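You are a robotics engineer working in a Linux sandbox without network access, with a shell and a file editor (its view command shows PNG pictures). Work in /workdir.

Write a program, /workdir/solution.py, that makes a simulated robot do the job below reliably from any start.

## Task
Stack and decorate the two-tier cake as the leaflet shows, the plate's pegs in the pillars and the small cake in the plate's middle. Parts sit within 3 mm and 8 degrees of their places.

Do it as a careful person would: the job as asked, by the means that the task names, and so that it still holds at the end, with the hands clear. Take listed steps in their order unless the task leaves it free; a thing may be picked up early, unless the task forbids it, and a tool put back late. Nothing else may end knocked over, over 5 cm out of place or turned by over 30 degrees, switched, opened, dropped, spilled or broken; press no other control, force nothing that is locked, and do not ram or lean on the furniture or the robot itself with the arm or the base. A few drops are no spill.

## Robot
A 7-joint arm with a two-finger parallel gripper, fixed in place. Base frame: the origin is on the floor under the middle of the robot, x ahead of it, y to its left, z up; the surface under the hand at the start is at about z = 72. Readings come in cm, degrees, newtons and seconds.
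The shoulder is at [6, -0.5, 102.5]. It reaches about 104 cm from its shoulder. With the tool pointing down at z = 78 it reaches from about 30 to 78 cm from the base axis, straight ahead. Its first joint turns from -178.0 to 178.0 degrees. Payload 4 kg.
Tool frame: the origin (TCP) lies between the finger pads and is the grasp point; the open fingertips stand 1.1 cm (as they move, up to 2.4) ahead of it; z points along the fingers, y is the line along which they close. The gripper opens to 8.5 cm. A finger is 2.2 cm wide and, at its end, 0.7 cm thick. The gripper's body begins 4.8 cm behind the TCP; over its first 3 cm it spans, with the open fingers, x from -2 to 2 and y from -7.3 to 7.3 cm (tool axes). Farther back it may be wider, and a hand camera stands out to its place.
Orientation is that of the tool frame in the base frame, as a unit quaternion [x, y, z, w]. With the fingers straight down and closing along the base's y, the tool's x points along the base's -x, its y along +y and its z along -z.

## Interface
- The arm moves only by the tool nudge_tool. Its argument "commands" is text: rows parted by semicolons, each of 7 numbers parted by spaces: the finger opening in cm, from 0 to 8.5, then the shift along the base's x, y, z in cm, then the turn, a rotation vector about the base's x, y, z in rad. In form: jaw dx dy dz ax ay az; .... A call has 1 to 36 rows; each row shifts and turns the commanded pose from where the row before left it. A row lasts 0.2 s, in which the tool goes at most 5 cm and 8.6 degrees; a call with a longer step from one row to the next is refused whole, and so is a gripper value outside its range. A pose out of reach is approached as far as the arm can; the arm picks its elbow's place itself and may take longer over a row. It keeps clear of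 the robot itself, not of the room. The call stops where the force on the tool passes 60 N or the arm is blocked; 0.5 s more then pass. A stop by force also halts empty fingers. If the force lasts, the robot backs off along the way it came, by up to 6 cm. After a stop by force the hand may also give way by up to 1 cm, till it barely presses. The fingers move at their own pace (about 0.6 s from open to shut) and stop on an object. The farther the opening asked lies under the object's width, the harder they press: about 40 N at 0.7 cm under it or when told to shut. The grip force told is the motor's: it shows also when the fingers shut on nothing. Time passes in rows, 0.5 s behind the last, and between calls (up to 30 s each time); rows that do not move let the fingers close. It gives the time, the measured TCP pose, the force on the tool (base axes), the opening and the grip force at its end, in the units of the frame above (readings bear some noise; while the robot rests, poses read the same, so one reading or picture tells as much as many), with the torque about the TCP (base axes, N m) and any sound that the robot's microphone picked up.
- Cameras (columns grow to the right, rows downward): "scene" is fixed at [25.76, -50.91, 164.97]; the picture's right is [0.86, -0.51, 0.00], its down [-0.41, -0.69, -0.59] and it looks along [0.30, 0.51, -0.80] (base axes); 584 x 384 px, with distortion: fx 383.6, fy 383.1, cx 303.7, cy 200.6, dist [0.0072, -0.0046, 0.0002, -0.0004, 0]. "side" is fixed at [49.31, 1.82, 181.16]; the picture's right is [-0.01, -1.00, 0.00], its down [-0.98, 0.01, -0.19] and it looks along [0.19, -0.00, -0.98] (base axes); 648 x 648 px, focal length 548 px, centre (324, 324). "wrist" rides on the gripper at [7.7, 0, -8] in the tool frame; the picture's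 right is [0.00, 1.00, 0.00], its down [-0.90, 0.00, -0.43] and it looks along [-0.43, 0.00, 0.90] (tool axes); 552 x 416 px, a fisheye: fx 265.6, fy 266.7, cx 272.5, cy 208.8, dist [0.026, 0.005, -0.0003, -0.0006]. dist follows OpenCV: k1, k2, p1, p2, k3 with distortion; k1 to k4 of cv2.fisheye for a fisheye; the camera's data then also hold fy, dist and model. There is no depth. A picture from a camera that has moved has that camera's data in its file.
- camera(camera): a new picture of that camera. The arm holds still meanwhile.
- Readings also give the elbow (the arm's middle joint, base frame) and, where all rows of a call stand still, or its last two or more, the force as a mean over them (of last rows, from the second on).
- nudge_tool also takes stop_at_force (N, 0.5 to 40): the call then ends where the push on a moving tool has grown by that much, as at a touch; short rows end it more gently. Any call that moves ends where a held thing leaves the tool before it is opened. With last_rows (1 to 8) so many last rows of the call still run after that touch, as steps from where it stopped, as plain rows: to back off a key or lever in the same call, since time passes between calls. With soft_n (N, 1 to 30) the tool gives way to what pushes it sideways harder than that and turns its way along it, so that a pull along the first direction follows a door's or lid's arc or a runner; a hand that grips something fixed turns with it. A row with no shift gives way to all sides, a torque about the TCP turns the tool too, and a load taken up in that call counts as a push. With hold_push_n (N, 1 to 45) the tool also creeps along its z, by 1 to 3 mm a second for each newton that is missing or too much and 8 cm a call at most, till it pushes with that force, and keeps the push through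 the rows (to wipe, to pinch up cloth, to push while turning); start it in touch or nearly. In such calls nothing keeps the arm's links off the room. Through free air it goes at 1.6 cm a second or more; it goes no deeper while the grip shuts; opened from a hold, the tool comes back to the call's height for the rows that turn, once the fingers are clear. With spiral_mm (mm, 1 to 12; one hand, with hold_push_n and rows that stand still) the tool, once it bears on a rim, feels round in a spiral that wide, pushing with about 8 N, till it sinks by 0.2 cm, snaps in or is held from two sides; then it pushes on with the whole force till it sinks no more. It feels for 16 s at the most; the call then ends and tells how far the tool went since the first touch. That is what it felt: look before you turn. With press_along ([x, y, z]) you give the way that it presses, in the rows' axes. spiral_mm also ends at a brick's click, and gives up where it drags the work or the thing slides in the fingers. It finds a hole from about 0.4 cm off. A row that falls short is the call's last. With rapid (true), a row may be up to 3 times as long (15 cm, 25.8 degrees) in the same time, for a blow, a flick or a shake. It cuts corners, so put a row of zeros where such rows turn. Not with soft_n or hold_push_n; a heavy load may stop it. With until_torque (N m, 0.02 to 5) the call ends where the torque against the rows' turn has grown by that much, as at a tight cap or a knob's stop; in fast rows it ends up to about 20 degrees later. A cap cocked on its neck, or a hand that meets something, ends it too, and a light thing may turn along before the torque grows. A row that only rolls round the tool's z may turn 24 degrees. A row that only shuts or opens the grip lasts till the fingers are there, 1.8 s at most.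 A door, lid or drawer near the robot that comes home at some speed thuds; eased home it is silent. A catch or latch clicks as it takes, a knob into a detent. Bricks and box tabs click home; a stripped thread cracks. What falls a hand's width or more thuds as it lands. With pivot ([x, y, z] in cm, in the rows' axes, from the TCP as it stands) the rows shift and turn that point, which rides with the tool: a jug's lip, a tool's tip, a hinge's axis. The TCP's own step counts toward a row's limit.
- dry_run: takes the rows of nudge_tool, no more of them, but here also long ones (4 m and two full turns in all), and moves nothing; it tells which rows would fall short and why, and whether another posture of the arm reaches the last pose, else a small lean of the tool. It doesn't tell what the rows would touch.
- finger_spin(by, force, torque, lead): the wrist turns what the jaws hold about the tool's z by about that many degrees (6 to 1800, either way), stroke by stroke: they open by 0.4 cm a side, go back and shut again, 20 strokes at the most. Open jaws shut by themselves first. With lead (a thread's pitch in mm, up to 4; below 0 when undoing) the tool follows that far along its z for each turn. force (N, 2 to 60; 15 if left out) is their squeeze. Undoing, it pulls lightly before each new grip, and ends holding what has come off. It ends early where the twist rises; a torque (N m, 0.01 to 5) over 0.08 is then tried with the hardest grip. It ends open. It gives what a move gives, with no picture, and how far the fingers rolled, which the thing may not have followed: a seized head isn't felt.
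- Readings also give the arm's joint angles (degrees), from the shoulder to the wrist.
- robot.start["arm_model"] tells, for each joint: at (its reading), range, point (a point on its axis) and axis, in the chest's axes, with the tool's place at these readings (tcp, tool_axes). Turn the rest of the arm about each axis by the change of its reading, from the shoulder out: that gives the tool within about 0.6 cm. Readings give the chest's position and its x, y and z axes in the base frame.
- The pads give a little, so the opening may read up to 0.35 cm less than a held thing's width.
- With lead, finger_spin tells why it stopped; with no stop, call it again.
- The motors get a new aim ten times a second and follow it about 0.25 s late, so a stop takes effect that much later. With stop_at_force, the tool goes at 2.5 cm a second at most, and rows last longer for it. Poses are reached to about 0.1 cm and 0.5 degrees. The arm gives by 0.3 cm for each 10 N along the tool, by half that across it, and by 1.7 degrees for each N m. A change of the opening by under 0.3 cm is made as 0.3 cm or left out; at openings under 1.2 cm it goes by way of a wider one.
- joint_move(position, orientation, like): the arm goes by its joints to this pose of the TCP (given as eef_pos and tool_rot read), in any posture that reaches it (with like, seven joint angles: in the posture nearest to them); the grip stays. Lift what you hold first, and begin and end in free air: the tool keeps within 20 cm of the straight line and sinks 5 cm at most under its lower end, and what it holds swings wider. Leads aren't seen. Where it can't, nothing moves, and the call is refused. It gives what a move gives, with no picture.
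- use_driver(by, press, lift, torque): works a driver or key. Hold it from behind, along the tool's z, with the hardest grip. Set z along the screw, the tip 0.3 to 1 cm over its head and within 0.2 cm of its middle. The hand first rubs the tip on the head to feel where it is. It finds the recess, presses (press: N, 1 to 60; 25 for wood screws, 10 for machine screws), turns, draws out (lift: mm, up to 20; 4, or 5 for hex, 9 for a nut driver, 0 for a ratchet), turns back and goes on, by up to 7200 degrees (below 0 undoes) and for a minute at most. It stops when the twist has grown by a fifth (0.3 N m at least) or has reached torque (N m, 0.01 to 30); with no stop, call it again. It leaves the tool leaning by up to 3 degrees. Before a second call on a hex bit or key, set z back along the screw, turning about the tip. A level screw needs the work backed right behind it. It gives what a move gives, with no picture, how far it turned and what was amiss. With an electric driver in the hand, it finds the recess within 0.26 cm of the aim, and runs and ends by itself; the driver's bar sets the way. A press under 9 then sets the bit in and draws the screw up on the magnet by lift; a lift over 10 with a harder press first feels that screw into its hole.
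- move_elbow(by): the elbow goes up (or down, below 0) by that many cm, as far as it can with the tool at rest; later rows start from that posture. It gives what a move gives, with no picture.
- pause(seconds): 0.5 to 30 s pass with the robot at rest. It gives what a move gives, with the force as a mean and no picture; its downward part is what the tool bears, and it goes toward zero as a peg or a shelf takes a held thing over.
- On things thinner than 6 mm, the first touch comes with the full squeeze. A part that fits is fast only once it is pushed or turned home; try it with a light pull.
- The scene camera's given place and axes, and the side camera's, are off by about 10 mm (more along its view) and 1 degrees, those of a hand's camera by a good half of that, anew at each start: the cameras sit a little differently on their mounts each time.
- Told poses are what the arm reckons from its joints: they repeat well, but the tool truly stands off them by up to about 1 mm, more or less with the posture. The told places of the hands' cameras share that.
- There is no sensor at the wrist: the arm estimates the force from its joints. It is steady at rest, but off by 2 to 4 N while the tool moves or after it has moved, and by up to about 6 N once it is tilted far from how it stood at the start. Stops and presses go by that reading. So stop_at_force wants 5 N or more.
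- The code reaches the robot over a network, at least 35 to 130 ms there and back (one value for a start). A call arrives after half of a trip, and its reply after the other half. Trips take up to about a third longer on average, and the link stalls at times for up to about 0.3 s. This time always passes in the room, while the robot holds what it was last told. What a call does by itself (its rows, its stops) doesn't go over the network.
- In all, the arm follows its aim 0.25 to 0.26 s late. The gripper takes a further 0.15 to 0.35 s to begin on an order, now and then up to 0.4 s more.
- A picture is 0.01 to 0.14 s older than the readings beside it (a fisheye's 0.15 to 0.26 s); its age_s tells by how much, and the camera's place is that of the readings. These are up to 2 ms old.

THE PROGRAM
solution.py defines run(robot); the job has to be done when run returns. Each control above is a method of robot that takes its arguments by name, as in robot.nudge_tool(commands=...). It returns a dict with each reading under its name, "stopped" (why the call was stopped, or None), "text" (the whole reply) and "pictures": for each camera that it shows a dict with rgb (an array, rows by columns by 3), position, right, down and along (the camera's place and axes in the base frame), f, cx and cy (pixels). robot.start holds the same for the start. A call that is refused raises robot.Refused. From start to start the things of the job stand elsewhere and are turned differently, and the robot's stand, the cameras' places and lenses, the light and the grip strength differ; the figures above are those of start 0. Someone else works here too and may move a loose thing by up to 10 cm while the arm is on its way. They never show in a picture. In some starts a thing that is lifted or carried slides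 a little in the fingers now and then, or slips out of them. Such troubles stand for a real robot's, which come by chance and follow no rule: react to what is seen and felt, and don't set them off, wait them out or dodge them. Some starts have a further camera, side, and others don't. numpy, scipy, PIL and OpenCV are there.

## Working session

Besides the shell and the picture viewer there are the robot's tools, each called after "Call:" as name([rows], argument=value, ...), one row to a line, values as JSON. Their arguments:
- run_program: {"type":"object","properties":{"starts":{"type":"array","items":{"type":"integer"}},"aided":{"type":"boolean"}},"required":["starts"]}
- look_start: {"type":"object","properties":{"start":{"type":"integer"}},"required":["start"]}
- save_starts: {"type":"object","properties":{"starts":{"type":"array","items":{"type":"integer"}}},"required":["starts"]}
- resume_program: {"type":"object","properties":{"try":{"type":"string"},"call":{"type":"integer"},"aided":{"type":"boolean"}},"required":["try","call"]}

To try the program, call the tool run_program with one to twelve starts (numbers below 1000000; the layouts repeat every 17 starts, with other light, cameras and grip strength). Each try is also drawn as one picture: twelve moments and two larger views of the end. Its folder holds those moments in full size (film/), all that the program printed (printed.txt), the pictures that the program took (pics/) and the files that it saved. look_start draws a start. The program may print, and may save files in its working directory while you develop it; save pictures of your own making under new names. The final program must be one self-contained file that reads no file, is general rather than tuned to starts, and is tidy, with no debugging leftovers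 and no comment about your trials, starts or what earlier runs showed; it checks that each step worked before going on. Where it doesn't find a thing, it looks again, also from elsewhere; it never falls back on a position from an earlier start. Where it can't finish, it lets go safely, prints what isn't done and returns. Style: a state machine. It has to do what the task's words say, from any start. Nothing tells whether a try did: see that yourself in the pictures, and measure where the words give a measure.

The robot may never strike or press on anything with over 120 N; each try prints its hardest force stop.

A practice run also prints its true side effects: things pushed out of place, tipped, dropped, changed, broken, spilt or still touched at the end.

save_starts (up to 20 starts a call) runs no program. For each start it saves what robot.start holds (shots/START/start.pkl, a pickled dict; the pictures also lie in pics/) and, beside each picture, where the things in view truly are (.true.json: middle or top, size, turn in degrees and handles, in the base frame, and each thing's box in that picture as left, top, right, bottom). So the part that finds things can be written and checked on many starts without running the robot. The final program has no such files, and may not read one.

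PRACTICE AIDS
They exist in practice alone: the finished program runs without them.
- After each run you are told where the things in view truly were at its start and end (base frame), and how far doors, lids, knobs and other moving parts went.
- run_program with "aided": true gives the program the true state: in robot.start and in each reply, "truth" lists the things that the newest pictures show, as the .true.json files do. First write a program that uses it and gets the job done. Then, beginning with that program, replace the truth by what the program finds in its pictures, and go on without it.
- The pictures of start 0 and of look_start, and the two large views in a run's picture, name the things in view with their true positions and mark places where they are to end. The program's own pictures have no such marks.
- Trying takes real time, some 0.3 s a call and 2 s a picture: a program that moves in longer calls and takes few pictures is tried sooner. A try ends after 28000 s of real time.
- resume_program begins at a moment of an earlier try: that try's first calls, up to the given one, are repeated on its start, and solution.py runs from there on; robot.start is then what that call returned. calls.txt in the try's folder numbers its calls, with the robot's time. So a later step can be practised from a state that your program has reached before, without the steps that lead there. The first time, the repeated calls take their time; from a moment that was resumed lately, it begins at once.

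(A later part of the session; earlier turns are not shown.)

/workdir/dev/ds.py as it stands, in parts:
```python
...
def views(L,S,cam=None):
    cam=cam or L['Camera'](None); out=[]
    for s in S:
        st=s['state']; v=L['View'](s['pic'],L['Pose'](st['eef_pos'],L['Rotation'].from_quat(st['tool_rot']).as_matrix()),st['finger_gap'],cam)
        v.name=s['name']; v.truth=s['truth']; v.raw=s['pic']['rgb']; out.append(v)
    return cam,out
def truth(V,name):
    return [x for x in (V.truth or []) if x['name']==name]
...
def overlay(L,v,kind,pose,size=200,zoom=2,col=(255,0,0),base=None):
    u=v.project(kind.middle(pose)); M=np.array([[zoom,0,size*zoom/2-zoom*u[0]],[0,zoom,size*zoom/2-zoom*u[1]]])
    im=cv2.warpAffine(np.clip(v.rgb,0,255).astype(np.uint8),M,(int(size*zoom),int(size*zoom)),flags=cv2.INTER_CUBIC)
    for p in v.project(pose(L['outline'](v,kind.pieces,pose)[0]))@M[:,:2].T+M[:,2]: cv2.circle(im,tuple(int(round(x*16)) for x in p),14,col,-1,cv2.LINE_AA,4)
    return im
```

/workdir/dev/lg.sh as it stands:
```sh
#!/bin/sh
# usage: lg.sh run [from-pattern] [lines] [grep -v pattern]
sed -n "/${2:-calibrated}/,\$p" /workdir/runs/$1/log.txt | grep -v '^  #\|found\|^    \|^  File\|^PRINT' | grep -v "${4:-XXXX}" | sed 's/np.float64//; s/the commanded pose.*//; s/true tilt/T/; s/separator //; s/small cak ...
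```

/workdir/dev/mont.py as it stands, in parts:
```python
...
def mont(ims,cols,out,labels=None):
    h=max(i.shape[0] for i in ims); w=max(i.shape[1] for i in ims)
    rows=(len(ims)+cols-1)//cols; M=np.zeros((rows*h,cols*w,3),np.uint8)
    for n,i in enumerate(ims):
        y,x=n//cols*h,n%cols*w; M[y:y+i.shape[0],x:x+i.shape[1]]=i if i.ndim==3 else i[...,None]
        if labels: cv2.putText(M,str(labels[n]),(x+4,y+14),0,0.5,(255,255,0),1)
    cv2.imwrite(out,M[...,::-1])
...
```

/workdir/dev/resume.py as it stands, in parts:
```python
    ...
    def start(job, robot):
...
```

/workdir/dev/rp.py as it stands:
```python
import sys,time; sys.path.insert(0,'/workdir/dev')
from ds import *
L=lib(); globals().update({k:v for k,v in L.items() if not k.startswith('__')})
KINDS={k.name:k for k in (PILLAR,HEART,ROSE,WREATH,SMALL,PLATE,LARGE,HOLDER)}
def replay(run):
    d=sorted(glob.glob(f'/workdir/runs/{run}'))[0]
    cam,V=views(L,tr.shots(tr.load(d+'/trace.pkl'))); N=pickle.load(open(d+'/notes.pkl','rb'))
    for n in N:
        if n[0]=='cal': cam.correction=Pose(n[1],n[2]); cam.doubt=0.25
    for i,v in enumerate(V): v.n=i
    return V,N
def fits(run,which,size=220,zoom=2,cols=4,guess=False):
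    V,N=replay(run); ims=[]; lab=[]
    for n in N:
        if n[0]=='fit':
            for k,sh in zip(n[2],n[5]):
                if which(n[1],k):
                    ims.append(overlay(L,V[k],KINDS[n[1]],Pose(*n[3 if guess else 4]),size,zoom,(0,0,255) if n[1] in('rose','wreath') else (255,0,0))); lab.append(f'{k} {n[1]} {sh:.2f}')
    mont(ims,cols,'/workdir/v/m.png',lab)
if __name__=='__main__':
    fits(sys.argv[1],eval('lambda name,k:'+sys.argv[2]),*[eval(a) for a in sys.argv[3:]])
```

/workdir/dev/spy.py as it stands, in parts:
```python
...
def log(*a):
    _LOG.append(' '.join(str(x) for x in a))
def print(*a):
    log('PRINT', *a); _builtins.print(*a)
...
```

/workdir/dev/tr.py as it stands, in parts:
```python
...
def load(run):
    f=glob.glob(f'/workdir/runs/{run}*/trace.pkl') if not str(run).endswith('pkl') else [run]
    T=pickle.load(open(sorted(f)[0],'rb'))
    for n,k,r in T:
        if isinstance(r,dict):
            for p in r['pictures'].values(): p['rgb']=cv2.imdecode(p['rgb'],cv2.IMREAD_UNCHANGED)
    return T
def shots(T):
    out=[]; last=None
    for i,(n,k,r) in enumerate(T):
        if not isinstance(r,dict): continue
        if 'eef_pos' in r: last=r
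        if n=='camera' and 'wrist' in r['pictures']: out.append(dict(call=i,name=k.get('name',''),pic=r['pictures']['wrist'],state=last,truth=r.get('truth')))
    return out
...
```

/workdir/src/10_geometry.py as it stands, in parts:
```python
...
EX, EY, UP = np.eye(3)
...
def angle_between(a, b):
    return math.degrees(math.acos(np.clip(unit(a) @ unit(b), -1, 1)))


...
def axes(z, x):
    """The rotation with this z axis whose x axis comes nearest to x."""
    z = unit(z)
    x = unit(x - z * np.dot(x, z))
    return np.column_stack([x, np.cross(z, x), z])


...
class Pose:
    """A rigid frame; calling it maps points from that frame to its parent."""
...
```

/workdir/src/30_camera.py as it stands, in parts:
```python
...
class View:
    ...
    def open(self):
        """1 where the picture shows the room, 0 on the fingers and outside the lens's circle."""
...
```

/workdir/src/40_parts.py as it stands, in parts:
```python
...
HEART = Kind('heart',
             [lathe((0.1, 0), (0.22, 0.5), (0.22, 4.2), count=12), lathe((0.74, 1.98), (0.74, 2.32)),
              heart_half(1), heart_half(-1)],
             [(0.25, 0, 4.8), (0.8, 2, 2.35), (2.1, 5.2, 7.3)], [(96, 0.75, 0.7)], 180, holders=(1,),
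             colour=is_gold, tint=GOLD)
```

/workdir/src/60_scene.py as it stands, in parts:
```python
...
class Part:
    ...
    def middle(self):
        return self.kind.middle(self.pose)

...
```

```bash
cd /workdir && grep -A14 -m1 "SETBACK the hand met" runs/036_start8/log.txt | grep "^@" | cut -c1-170; grep "found small" runs/036_start8/log.txt | cut -c1-150;  sh dev/lg.sh 036_start7 "== take wreath" 62 "dots\|fit large\|fit plate\|fit separ"
```

```text
@ SETBACK the hand met something beside the small cake
@ == recover small cake [ 56.29 -24.96  75.65] call 461 pic 68
@ == survey small cake [ 56.29 -24.96  75.65] call 462 pic 68
@   found small cake at [ 56.26 -24.96  75.66] tilt 1 err [-0.04 -0.06  0.06] true tilt 0 yaw 157.0
@   found small cake at [ 50.48 -27.29  75.65] tilt 1 err [-0.02  0.01  0.05] true tilt 0 yaw 158.0
== take wreath [70.09 -29.39 73.61] call 769 pic 112
fit wreath pics [112, 113] shares [0.99 0.99] moved [0.01 -0.03 -0.05] turn 0.9 at [70.1 -29.41 73.56] tilt 0 err [0. -0.11 -0.04] T 0 yaw 87.0
plan wreath [70.11 -29.4 73.6] True (0.8, 90, 7.1, (0.46))
fit wreath pics [112, 113, 114] shares [0.99 0.99 1.] moved [-0.01 -0.01 -0.04] turn 0.1 at [70.1 -29.41 73.56] tilt 0 err [0. -0.11 -0.04] T 0 yaw 87.0
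creep left 0.06 (-7,1,-1) (4,-2,0) (-2,-1,6) [0.3 0.4 0.7] None
pinch True 5.59 23.9 [70.09 -29.41 75.37] [0.2 0.3 0.4] True
hold wreath [0.02 -0.02 1.77] z [0. 0. -1.] x [0.95 -0.31 -0.] at [70.11 -29.4 73.6] tilt 0 err [0.01 -0.1 -0.] T 0 yaw 87.0 my yaw 15.2
== measure wreath [70.11 -29.4 73.6] call 792 pic 115
fit wreath pics [115] shares [0.96] moved [0. -0. -0.] turn 0.0 at [66.56 -27.07 79.9] tilt 0 err [-0.04 -0.07 -0.] T 0 yaw 87.0
hold wreath [-0.02 0.08 1.83] z [0. -0. -1.] x [0.95 -0.31 0.] at [66.56 -27.07 79.9] tilt 0 err [-0.04 -0.07 -0.] T 0 yaw 87.0 my yaw 15.3
== put wreath [70.11 -29.4 73.6] call 796 pic 116
drift 0.0
creep left 0.05 (7,-2,-6) (-3,-1,4) (5,-1,-2) [1.1 -1.1 1.4] None
drift 0.0
in hand at [59.99 1.18 93.21] tilt 0 err [-0.01 -0.12 0.01] T 0 yaw 101.0 seat [59.95 1.2 92.51]
== release wreath [59.95 1.2 93.11] call 808 pic 118
== check wreath [59.95 1.2 93.11] call 812 pic 118
fit wreath pics [118, 119] shares [0.97 0.99] moved [0.03 -0.02 -0.07] turn 0.8 at [59.99 1.18 93.04] tilt 1 err [-0.01 -0.12 -0.06] T 0 yaw 101.0
== choose at 818
== centre wreath [59.99 1.18 93.11] call 820 pic 120
fit wreath pics [120] shares [0.96] moved [-0.03 0.03 -0.08] turn 0.1 at [59.96 1.23 93.04] tilt 0 err [-0.04 -0.07 -0.06] T 0 yaw 101.0
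top tier miss [-0.04 -0.01] at [59.93 1.23 89.86] tilt 0 err [-0.07 -0.07 0.06] T 0 yaw 2.0 [array([0.03, -0.01])]
== choose at 824
== take heart [66.63 -14.41 73.83] call 826 pic 121
fit heart pics [121, 122] shares [0.92 0.87] moved [-0.01 -0.01 -0.1] turn 5.0 at [66.62 -14.42 73.72] tilt 96 err [-0.08 -0.12 0.02] T 96 yaw 37.0
plan heart [66.61 -14.42 73.75] True (6.25, 5, 5.0, (4.37))
fit heart pics [121, 122, 123] shares [0.92 0.86 0.91] moved [0.01 0.01 -0.02] turn 1.2 at [66.61 -14.41 73.73] tilt 96 err [-0.09 -0.11 0.03] T 96 yaw 37.0
creep left 0.13 (-1,-2,1) (2,-20,18) (-6,-4,-10) [-2. -4.4 3.8] None
pinch True 4.14 32.2 [68.06 -16.16 75.34] [-2.4 -0.1 1.4] True
hold heart [-1.93 0.12 1.99] z [1. -0. -0.09] x [-0. -1. 0.] at [66.61 -14.41 73.75] tilt 96 err [-0.09 -0.11 0.05] T 96 yaw 37.0 my yaw 36.8
== measure heart [66.61 -14.41 73.75] call 853 pic 124
fit heart pics [124] shares [0.94] moved [0. 0. -0.] turn 0.0 at [59.31 -22.48 79.87] tilt 96 err [-0.09 0.02 -0.03] T 96 yaw 37.0
hold heart [-2.02 0.06 2.12] z [1. 0. -0.08] x [0. -1. -0.01] at [59.31 -22.48 79.87] tilt 96 err [-0.09 0.02 -0.03] T 96 yaw 37.0 my yaw 36.5
== put heart [66.61 -14.41 73.75] call 857 pic 125
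drift 0.0
creep left 0.84 (-2,-4,-2) (2,5,-1) (-1,-3,-4) (0,1,5) (-2,-2,19) (1,1,84) [-2.5 -2.1 8.6] stopped in row 10: the force o
drift 1.4
creep left 0.21 (4,7,25) (7,-3,20) [-2.1 -2.1 15.6] None
drift 3.6
in hand at [59.99 1.17 94.45] tilt 1 err [0.49 0.07 -0.25] T 10 yaw 179.0 seat [59.93 1.23 90.51]
== release heart [59.93 1.23 94.16] call 877 pic 128
== check heart [59.93 1.23 94.16] call 882 pic 128
fit heart pics [128, 129] shares [0.1 0.11] moved [-0.09 -0.08 0.2] turn 2.9 at [59.84 1.15 94.37] tilt 1 err [1.84 14.25 20.67] T 96 yaw 163.0
fit heart pics [130, 131] shares [0.13 0.19] moved [-0.02 -0.15 0.54] turn 5.8 at [59.91 1.09 94.7] tilt 3 err [1.91 14.19 21.] T 96 yaw 163.0
fit heart pics [132, 133] shares [0.2 0.2] moved [-0.25 -0.09 -0.06] turn 3.7 at [59.69 1.14 94.1] tilt 2 err [1.69 14.24 20.4] T 96 yaw 163.0
SETBACK the heart is not seen in its place
== recover heart [59.93 1.23 94.16] call 912 pic 134
== survey heart [59.93 1.23 94.16] call 913 pic 134
== choose at 941
== centre heart [59.93 1.23 94.16] call 943 pic 140
fit wreath pics [140] shares [0.82] moved [-0.01 0.01 -0.23] turn 0.0 at [59.92 1.23 92.89] tilt 0 err [-0.08 -0.17 0.09] T 0 yaw 101.0
top tier miss [-0.04 0.01] at [59.9 1.21 89.86] tilt 0 err [-0. -0.09 0.16] T 0 yaw 2.0 [array([0.02, 0.03])]
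== choose at 947
== take heart [57.94 -13.18 73.78] call 949 pic 141
fit heart pics [141, 142] shares [0.88 0.85] moved [0. -0.03 -0.] turn 5.1 at [57.94 -13.21 73.78] tilt 95 err [-0.06 -0.11 0.08] T 96 yaw 163.0
plan heart [57.94 -13.23 73.75] True (6.25, -6, 5.7, (3.03))
fit heart pics [141, 142, 143] shares [0.87 0.84 0.97] moved [0.01 0.02 0.03] turn 5.1 at [57.95 -13.21 73.78] tilt 95 err [-0.05 -0.11 0.08] T 96 yaw 163.0
creep left 0.05 (-2,-1,-3) (5,-4,10) (0,-2,-4) [-0.4 -0.3 2.2] None
pinch True 4.14 28.3 [57.17 -15.69 75.33] [-0.4 -0.2 2.2] True
hold heart [-2.6 0.02 1.57] z [0.99 -0. 0.11] x [-0. -1. 0.] at [57.95 -13.22 73.75] tilt 96 err [-0.05 -0.12 0.05] T 96 yaw 163.0 my yaw -17.8
== measure heart [57.95 -13.22 73.75] call 972 pic 144
fit heart pics [144] shares [0.79] moved [0. 0. -0.] turn 0.0 at [63.07 -25.13 79.42] tilt 97 err [0.27 0.67 -0.58] T 96 yaw 163.0
```

```bash
cd /workdir && for f in runs/03[0-6]*/log.txt; do awk -v r=$(echo $f | cut -d/ -f2) '/== put heart/{p=1} /== (release|recover|park)/{p=0} p&&/creep left|in hand/{print r, $0}' $f; done | sed 's/@  //; s/stopped in row.*/STOP/; s/  */ /g; s/_start/s/' | cut -c1-150; sh dev/lg.sh 036_start9 "== take small" 400 "dots\|fit large\|fit plate\|fit separ" | grep -B3 -A1 "SETBACK" | head -24
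```

```text
030s14 creep left 1.68 (5,1,-8) (-9,6,10) (3,-5,4) (3,2,28) [-3. -1.1 2.7] STOP
030s14 creep left 0.03 (-6,6,-1) (-1,2,3) (2,1,7) (5,0,-4) (-7,-4,-4) (0,1,-2) [-3.7 -1.6 2.8] None
032s4 creep left 0.04 (7,5,2) (1,-2,2) (0,-3,-3) (-5,2,-3) (0,-1,-9) (2,-2,3) [-2.5 -0.2 2.2] None
033s4 creep left 0.04 (6,-3,-1) (3,0,1) (-6,-2,-2) (-2,-2,-3) (1,-2,-3) (0,-4,-1) [-3.1 -1.9 2.5] None
034s1 creep left 0.11 (-5,-3,-6) (2,7,3) (7,-3,-3) (-5,-4,-4) (1,-6,0) (3,10,-3) [-1.2 -1.2 -4.5] None
034s2 creep left 0.05 (-2,0,4) (-2,-2,2) (-1,-1,4) (-1,4,-3) (-3,3,0) (-3,4,0) [ 4.1 1. -3.2] None
034s3 creep left 1.06 (-1,-4,8) (-2,9,-4) (-1,10,-1) (0,-6,9) (-4,1,36) [-1.2 -3.2 2. ] STOP
034s3 creep left 0.05 (3,-3,-5) (4,-1,0) (2,-1,-2) (0,-4,-5) (5,0,-2) (4,-1,-3) [ 0.6 -2.2 1.7] None
034s5 creep left 0.08 (-8,-5,-2) (-3,0,3) (0,0,-3) (6,-2,3) (-12,8,-5) (-5,-3,-5) [-0.5 0.9 -2.4] None
034s6 creep left 0.10 (6,2,3) (7,5,-3) (-6,-10,4) (7,3,4) (4,5,-5) (4,6,7) [2.4 7.2 1.3] None
036s10 creep left 0.06 (2,-1,-3) (2,-2,4) (-1,-1,-3) (-1,-8,-2) (1,3,2) (2,4,-5) [-1.2 0.2 0.9] None
036s10 in hand at [61.34 -0.04 94.26] tilt 0 err [ 0.04 -0.14 -0.04] true tilt 1 yaw 173.0 seat [61.33 -0.09 90.54]
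036s11 creep left 0.04 (1,2,0) (1,1,-1) (0,2,-1) (0,2,-4) (-3,1,-11) (3,-2,-1) [-1.8 1.7 -1.1] None
036s11 in hand at [58.61 -8.58 94.28] tilt 0 err [ 0.01 -0.08 -0.12] true tilt 1 yaw -2.0 seat [58.59 -8.54 90.52]
036s7 creep left 0.84 (-2,-4,-2) (2,5,-1) (-1,-3,-4) (0,1,5) (-2,-2,19) (1,1,84) [-2.5 -2.1 8.6] STOP
036s7 creep left 0.21 (4,7,25) (7,-3,20) [-2.1 -2.1 15.6] None
036s7 in hand at [59.99 1.17 94.45] tilt 1 err [ 0.49 0.07 -0.25] true tilt 10 yaw 179.0 seat [59.93 1.23 90.51]
036s7 creep left 0.14 (5,8,-2) (3,-4,1) (-3,6,2) (-5,-1,-4) (-7,-2,-5) (1,-3,14) [-3.1 0.4 4.6] None
036s7 in hand at [59.94 1.17 94.38] tilt 0 err [ 0.04 -0.53 -0.72] true tilt 1 yaw 179.0 seat [59.9 1.21 90.51]
036s7 creep left 0.03 (-1,6,5) (1,-3,0) (0,-3,0) (2,-4,-2) (6,-6,-2) (0,2,-2) [-2. -1. 0.2] None
036s7 in hand at [59.88 1.21 94.2 ] tilt 0 err [-0.02 -0.09 -0.1 ] true tilt 1 yaw -180.0 seat [59.9 1.18 90.51]
036s7 creep left 0.91 (-1,1,3) (-5,3,-4) (10,-6,9) (-4,3,-6) (-7,0,21) [-2.1 -1.8 2.5] STOP
036s7 creep left 0.25 (-1,10,16) (14,1,20) [-1.2 -1.5 9.1] None
036s7 in hand at [59.99 1.18 94.47] tilt 0 err [ 0.09 0.08 -0.43] true tilt 4 yaw -91.0 seat [59.9 1.18 90.51]
036s8 creep left 0.08 (1,2,-2) (3,1,-2) (1,3,6) (2,2,-4) (1,4,-5) (-1,3,-7) [ 0.7 -2.5 -0.4] None
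036s8 in hand at [51.98 -3.32 94.18] tilt 0 err [-0.02 0.08 -0.02] true tilt 0 yaw -3.0 seat [51.99 -3.35 90.5 ]
036s9 creep left 0.53 (-2,5,-3) (-4,5,5) (7,0,6) (4,-7,-3) (0,-1,5) (-4,-2,53) [ 1.7 -1.7 8.2] STOP
036s9 creep left 0.16 (-2,-6,20) (3,0,15) [ 1.8 -2.8 13. ] None
036s9 in hand at [57.71 -2.32 94.5 ] tilt 1 err [ 0.01 -0.42 -0.4 ] true tilt 1 yaw 1.0 seat [57.73 -2.37 90.62]
top tier miss [0.13 -0.03] at [57.49 -2.34 89.97] tilt 0 err [-0.11 0.06 0.17] T 0 yaw -174.0 []
push to [57.72 -2.4 87.32] -14
creep left 0.03 (3,-8,5) (-2,2,0) [0.1 1.6 0.4] None
SETBACK the small is not seen on the plate
== recover small [57.78 -2.43 89.97] call 979 pic 130
--
fit heart pics [153, 154] shares [0.08 0.14] moved [0.18 0.03 -0.01] turn 1.4 at [57.91 -2.34 94.26] tilt 1 err [-41.39 8.96 73.56] T 96 yaw -81.0
fit heart pics [155, 156] shares [0.27 0.16] moved [-0.11 0.13 -0.16] turn 2.8 at [57.61 -2.24 94.11] tilt 2 err [-41.69 9.06 73.41] T 96 yaw -81.0
fit heart pics [157, 158] shares [0.08 0.16] moved [0.02 0.13 -0.15] turn 4.4 at [57.75 -2.24 94.12] tilt 3 err [-41.55 9.06 73.42] T 96 yaw -81.0
SETBACK the heart is not seen in its place
== recover heart [57.73 -2.37 94.27] call 1151 pic 159
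--
fit wreath pics [176] shares [0.99] moved [-0.07 -0. -0.08] turn 1.5 at [57.66 -2.43 93.14] tilt 0 err [-0.04 -0.03 0.24] T 0 yaw -179.0
top tier miss [-0. -0.04] at [57.71 -2.41 89.97] tilt 0 err [0.01 -0.01 0.27] T 0 yaw -174.0 [array([-0.05, -0.03])]
== choose at 1271
SETBACK no heart is seen
== recover heart [57.73 -2.37 94.27] call 1280 pic 177
== survey heart [57.73 -2.37 94.27] call 1281 pic 177
== choose at 1328
SETBACK no heart is seen
== recover heart [57.73 -2.37 94.27] call 1337 pic 189
== survey heart [57.73 -2.37 94.27] call 1338 pic 189
== choose at 1387
SETBACK no heart is seen
```

```bash
cd /workdir && python3 - <<'E'
import sys,re; sys.path.insert(0,'dev')
from rp import *
ims=[];lab=[]
for run in ('036_start7','036_start9','036_start8','036_start10'):
    txt=open(f'runs/{run}/log.txt').read(); n=int(re.search(r'== put heart.*pic (\d+)',txt).group(1))
    S=tr.shots(tr.load(f'runs/{run}/trace.pkl'))
    for k in (n,n+1):
        ims.append(cv2.resize(S[k]['pic']['rgb'][120:380,196:356],None,fx=2,fy=2,interpolation=cv2.INTER_CUBIC)); lab.append(f'{run[4:]} {k}')
mont(ims,4,'v/m.png',lab)
E
```

```text
(no output)
```

View /workdir/v/m.png

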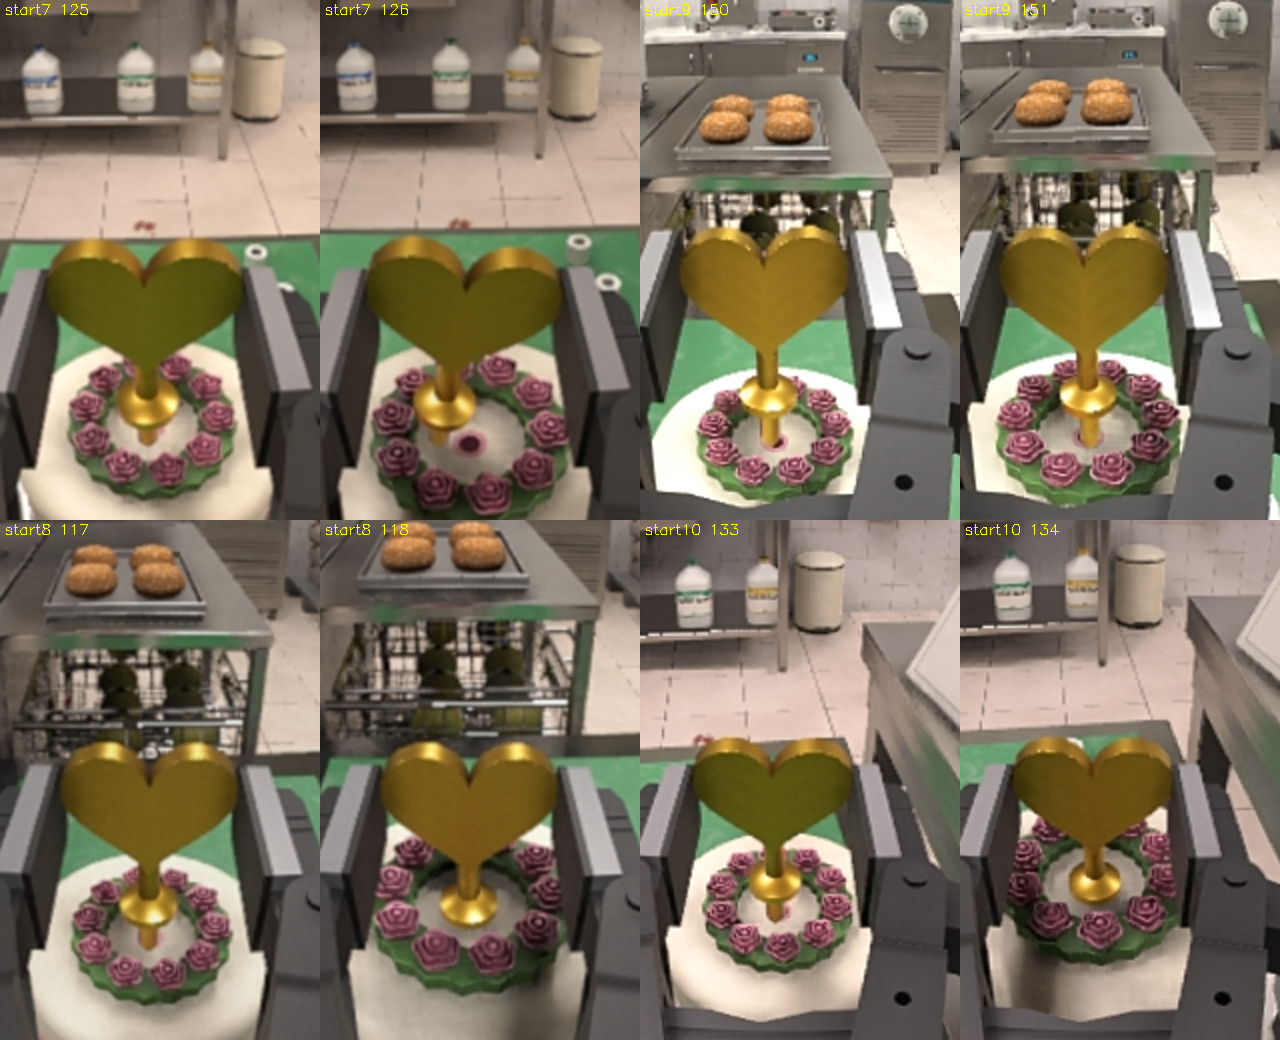

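```bash
cd /workdir && python3 - <<'E'
import sys,re; sys.path.insert(0,'dev')
from rp import *
for run,ks in (('036_start7',(125,126,127,128)),('036_start9',(150,151,152,153)),('034_start3',None),('030_start14',None)):
    txt=open(f'runs/{run}/log.txt').read(); n=int(re.search(r'== put heart.*pic (\d+)',txt).group(1))
    S=tr.shots(tr.load(f'runs/{run}/trace.pkl'))
    for k in ks or (n,n+1,n+2):
        T={t['name']:t for t in S[k]['truth']}
        print(run,k,S[k]['state']['eef_pos'],S[k]['state']['contact_force'],*[(x[:6],T[x]['centre'],T[x]['tilt']) for x in ('heart topper','sugar wreath','small iced cake','separator plate') if x in T], T['small iced cake']['size'])
E
```

```text
036_start7 125 [59.81, -2.7, 100.34] [-3.7, -2.3, 4.3] ('heart ', [59.8, -0.7, 98.3], 1) ('sugar ', [60.0, 1.3, 93.1], 0) ('small ', [60.0, 1.3, 89.8], 0) ('separa', [59.9, 1.3, 86.4], 0) [10.6, 10.6, 5.3]
036_start7 126 [59.79, -0.71, 97.3] [-1.6, -1.3, 8.2] ('heart ', [59.5, 1.2, 95.3], 8) ('sugar ', [60.0, 1.3, 92.2], 0) ('small ', [60.0, 1.3, 89.4], 0) ('separa', [59.9, 1.3, 86.4], 0) [10.6, 10.6, 5.3]
036_start7 127 [59.88, -0.8, 96.61] [-2.2, -2.2, 15.4] ('heart ', [59.5, 1.1, 94.7], 10) ('sugar ', [60.0, 1.3, 92.2], 0) ('small ', [59.9, 1.3, 89.1], 0) ('separa', [59.9, 1.3, 86.4], 0) [10.6, 10.6, 5.3]
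036_start7 128 [59.93, -6.02, 100.36] [-0.7, -0.5, 1.8] ('heart ', [58.0, -13.1, 73.7], 96) ('sugar ', [60.0, 1.4, 92.8], 0) ('small ', [59.9, 1.3, 89.7], 0) ('separa', [59.9, 1.3, 86.4], 0) [10.6, 10.6, 5.3]
036_start9 150 [57.68, 1.88, 101.18] [2.0, -1.4, 2.7] ('heart ', [57.7, 0.0, 98.7], 1) ('sugar ', [57.8, -2.4, 93.1], 0) ('small ', [57.8, -2.4, 89.8], 0) ('separa', [57.7, -2.3, 86.4], 0) [10.6, 10.6, 5.3]
036_start9 151 [57.6, -0.12, 97.75] [1.7, -2.3, 7.5] ('heart ', [57.6, -2.0, 95.2], 1) ('sugar ', [57.7, -2.4, 92.2], 0) ('small ', [57.8, -2.4, 89.4], 0) ('separa', [57.7, -2.3, 86.4], 0) [10.6, 10.6, 5.3]
036_start9 152 [57.62, -0.08, 97.35] [2.2, -2.8, 12.7] ('heart ', [57.7, -1.9, 94.9], 1) ('sugar ', [57.7, -2.4, 92.2], 0) ('small ', [57.8, -2.4, 89.2], 0) ('separa', [57.7, -2.3, 86.4], 0) [10.6, 10.6, 5.3]
036_start9 153 [57.76, 4.92, 100.5] [1.9, 0.5, 2.3] ('heart ', [99.3, -11.3, 20.7], 96) ('sugar ', [57.7, -2.4, 92.9], 0) ('small ', [57.8, -2.4, 89.7], 0) ('separa', [57.7, -2.3, 86.4], 0) [10.6, 10.6, 5.3]
034_start3 141 [52.68, -2.99, 101.24] [1.3, -2.7, -0.5] ('heart ', [52.6, -5.0, 98.9], 2) ('sugar ', [52.7, -7.5, 93.1], 0) ('small ', [52.7, -7.5, 89.8], 0) ('separa', [52.7, -7.4, 86.4], 0) [10.6, 10.6, 5.3]
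034_start3 142 [50.27, 5.15, 88.15] [-1.7, 0.6, 2.0] ('heart ', [49.3, 6.8, 85.7], 76) ('sugar ', [52.7, -7.5, 92.8], 0) ('small ', [52.7, -7.5, 89.7], 0) ('separa', [52.7, -7.4, 86.4], 0) [10.6, 10.6, 5.3]
034_start3 143 [52.8, -3.38, 100.68] [0.8, -3.5, 3.4] ('heart ', [52.7, -5.4, 98.3], 2) ('sugar ', [52.7, -7.5, 92.8], 0) ('small ', [52.7, -7.5, 89.7], 0) ('separa', [52.7, -7.4, 86.4], 0) [10.6, 10.6, 5.3]
030_start14 118 [50.29, -7.29, 101.16] [-3.7, -0.7, 2.1] ('heart ', [51.4, -7.4, 98.1], 2) ('sugar ', [52.8, -7.3, 93.1], 0) ('small ', [52.8, -7.3, 89.8], 0) ('separa', [52.7, -7.4, 86.4], 0) [10.6, 10.6, 5.3]
030_start14 119 [56.49, 8.72, 83.07] [-3.8, -1.8, 1.6] ('heart ', [57.6, 8.6, 80.0], 3) ('sugar ', [52.9, -7.3, 93.1], 0) ('small ', [52.8, -7.3, 89.8], 0) ('separa', [52.7, -7.4, 86.4], 0) [10.6, 10.6, 5.3]
030_start14 120 [50.35, -7.34, 101.19] [-5.5, -2.1, 2.4] ('heart ', [51.4, -7.4, 98.2], 2) ('sugar ', [52.9, -7.3, 93.1], 0) ('small ', [52.8, -7.3, 89.8], 0) ('separa', [52.7, -7.4, 86.4], 0) [10.6, 10.6, 5.3]
```

```bash
cd /workdir && cat > dev/mk_heart.py <<'E'
import sys,re; sys.path.insert(0,'/workdir/dev')
from rp import *
out=[]
def vec(s): return np.array([float(x) for x in s.split()])
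for f in sorted(glob.glob('/workdir/runs/03*/log.txt')):
    txt=open(f).read()
    if '== measure heart' not in txt: continue
    run=f.split('/')[-2]; S=tr.shots(tr.load(f[:-7]+'trace.pkl')); N=pickle.load(open(f[:-7]+'notes.pkl','rb'))
    cal=[n for n in N if n[0]=='cal']
    if not cal: continue
    H=r'hold heart \[(.*?)\] z \[(.*?)\] x \[(.*?)\]'
    for m in re.finditer(r'== measure heart.*pic (\d+)',txt):
        n=int(m.group(1)); nxt=txt[m.end():]; nxt=nxt[:nxt.index('@ ==')]
        if not re.search(H,nxt): continue
        hs=[]
        for h in (re.findall(H,txt[:m.start()])[-1],re.findall(H,nxt)[0]):
            Rm=axes(vec(h[1]),vec(h[2])); hs.append((vec(h[0])-Rm[:,2]*HEART.height/2,Rm))
        g=re.findall(r'plan heart .*\((\d\.\d+), (-?\d+),',txt[:m.start()])[-1]
        put=txt[m.end()+len(nxt):].startswith('@ == put')
        out.append(dict(run=run,n=n,shots=S[n:n+3],cal=cal[0][1:],before=hs[0],after=hs[1],grip=(float(g[0]),int(g[1])),put=put))
pickle.dump(out,open('/workdir/dev/hearts.pkl','wb')); print(len(out))
E
python3 dev/mk_heart.py; cat > dev/t_heart.py <<'E'
import sys; sys.path.insert(0,'/workdir/dev')
from rp import *
D=pickle.load(open('/workdir/dev/hearts.pkl','rb'))
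def case(d):
    cam,V=views(L,d['shots']); cam.correction=Pose(*d['cal']); cam.doubt=0.25
    return V,Pose(*d['before']),Pose(*d['after'])
def herr(v,hold):
    t=truth(v,'heart topper'); 
    return (HEART.middle(v.tool*hold)-t[0]['centre'])@v.tool.R, angle_between((v.tool*hold).z,UP)-t[0]['tilt']
if __name__=='__main__':
    ims=[];lab=[]
    for i,d in enumerate(D):
        V,b,a=case(d); v=V[0]
        print(i,d['run'],d['grip'],'before',*herr(v,b),'after',*herr(v,a),'hover',*(herr(V[1],a) if d['put'] else ''))
        ims.append(overlay(L,v,HEART,v.tool*a,130,2.1)); lab.append(f'{i}')
    mont(ims,5,'/workdir/v/m.png',lab)
E
python3 dev/t_heart.py | sed -E 's/([0-9]\.[0-9]{2})[0-9]+/\1/g'
```

```text
24
0 030_start14 (6.25, 50) before [0.   0.05 0.02] 0.61 after [ 0.15  0.03 -0.15] 0.61 hover [ 0.09 -0.11 -0.05] -1.94
1 030_start14 (6.25, 50) before [ 0.11 -0.12 -0.06] -2.84 after [ 0.03 -0.1  -0.08] -1.80 hover [ 0.02 -0.09  0.02] -1.71
2 032_start4 (2.2, -6) before [-0.01 -0.06 -0.12] -0.24 after [-0.11 -0.01 -0.08] 0.30 hover [  7.62   5.07 -16.96] -11.48
3 032_start4 (6.25, 5) before [-0.04  0.07 -0.03] 0.01 after [-0.16  0.07  0.03] 1.15 hover [-0.09  0.03  0.02] -1.86
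4 033_start4 (6.25, 5) before [-0.03  0.08 -0.07] 0.13 after [-0.17  0.07 -0.01] 1.27 hover [-0.07  0.06 -0.01] -0.74
5 034_start1 (2.2, -6) before [-0.03  0.08 -0.07] 0.16 after [-0.08  0.03 -0.09] 1.29 hover [  9.93 -51.84 -16.71] -10.56
6 034_start1 (6.25, -6) before [-0.02 -0.06 -0.13] 0.22 after [-0.36 -0.02  0.16] 1.36 hover [-0.34 -0.02  0.23] -1.77
7 034_start2 (6.25, 5) before [-0.12 -0.02 -0.03] 0.14 after [-0.15  0.01 -0.11] 0.71 hover [-0.12 -0.01 -0.13] 0.31
8 034_start3 (6.25, -6) before [ 0.01 -0.03 -0.03] 1.19 after [-0.58 -0.03  0.43] 1.19 hover
9 034_start3 (6.25, -6) before [ 0.04  0.1  -0.09] -0.23 after [-0.62  0.03  0.47] 1.48 hover [-0.69 -0.06  0.47] -1.63
10 034_start3 (6.25, -6) before [-0.64 -0.06  0.51] 1.82 after [-0.17 -0.03  0.15] 1.82 hover [-0.17 -0.02  0.13] -1.42
11 034_start5 (6.25, 15) before [ 0.05 -0.03 -0.1 ] 0.60 after [-0.12  0.02  0.02] 1.85 hover [-0.24  0.01 -0.  ] -0.64
12 034_start6 (6.25, -6) before [ 0.08 -0.02 -0.06] 1.44 after [-0.08  0.03 -0.02] 2.01 hover
13 034_start6 (6.25, -6) before [-0.02 -0.01 -0.09] 0.10 after [-0.11  0.04 -0.01] -0.52 hover [-0.12  0.03  0.04] 0.22
14 036_start10 (6.25, 5) before [ 0.03 -0.03 -0.14] 0.86 after [ 0.06  0.   -0.18] 1.43 hover [-0.01  0.06 -0.12] -0.41
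15 036_start11 (2.2, -6) before [-0.01  0.07 -0.13] 0.02 after [-0.04  0.02  0.02] 0.07 hover [ 12.58  -6.29 -15.82] -12.29
16 036_start11 (6.25, -6) before [ 0.04  0.06 -0.08] 0.05 after [-0.12  0.05  0.07] 1.25 hover [-0.13  0.04  0.03] -1.84
17 036_start7 (6.25, 5) before [ 0.03  0.13 -0.09] -0.21 after [-0.06  0.07  0.04] 0.35 hover [-0.15  0.11 -0.04] -0.70
18 036_start7 (6.25, -6) before [ 0.09 -0.06 -0.03] 0.18 after [-0.72 -0.04  0.58] 0.75 hover [-0.82  0.02  0.53] -0.69
19 036_start7 (6.25, 5) before [ 0.07  0.1  -0.11] -0.14 after [-0.07  0.15  0.03] -0.14 hover [-0.17  0.11 -0.02] 0.01
20 036_start7 (6.25, 50) before [-0.04 -0.2   0.18] -3.44 after [-0.25 -0.11  0.32] -2.66 hover [-0.23 -0.13  0.26] -1.48
21 036_start7 (6.25, 50) before [-0.28 -0.07  0.3 ] -1.59 after [-0.28 -0.04  0.34] -0.04 hover [-0.28 -0.05  0.37] -2.96
22 036_start8 (6.25, 5) before [ 0.02 -0.14 -0.02] -2.88 after [-0.03 -0.06 -0.08] -0.03 hover [-0.05 -0.02 -0.05] 0.26
23 036_start9 (6.25, -6) before [ 0.02  0.08 -0.08] 0.92 after [-0.51  0.02  0.18] 0.92 hover [-0.41 -0.04  0.3 ] -0.63
```

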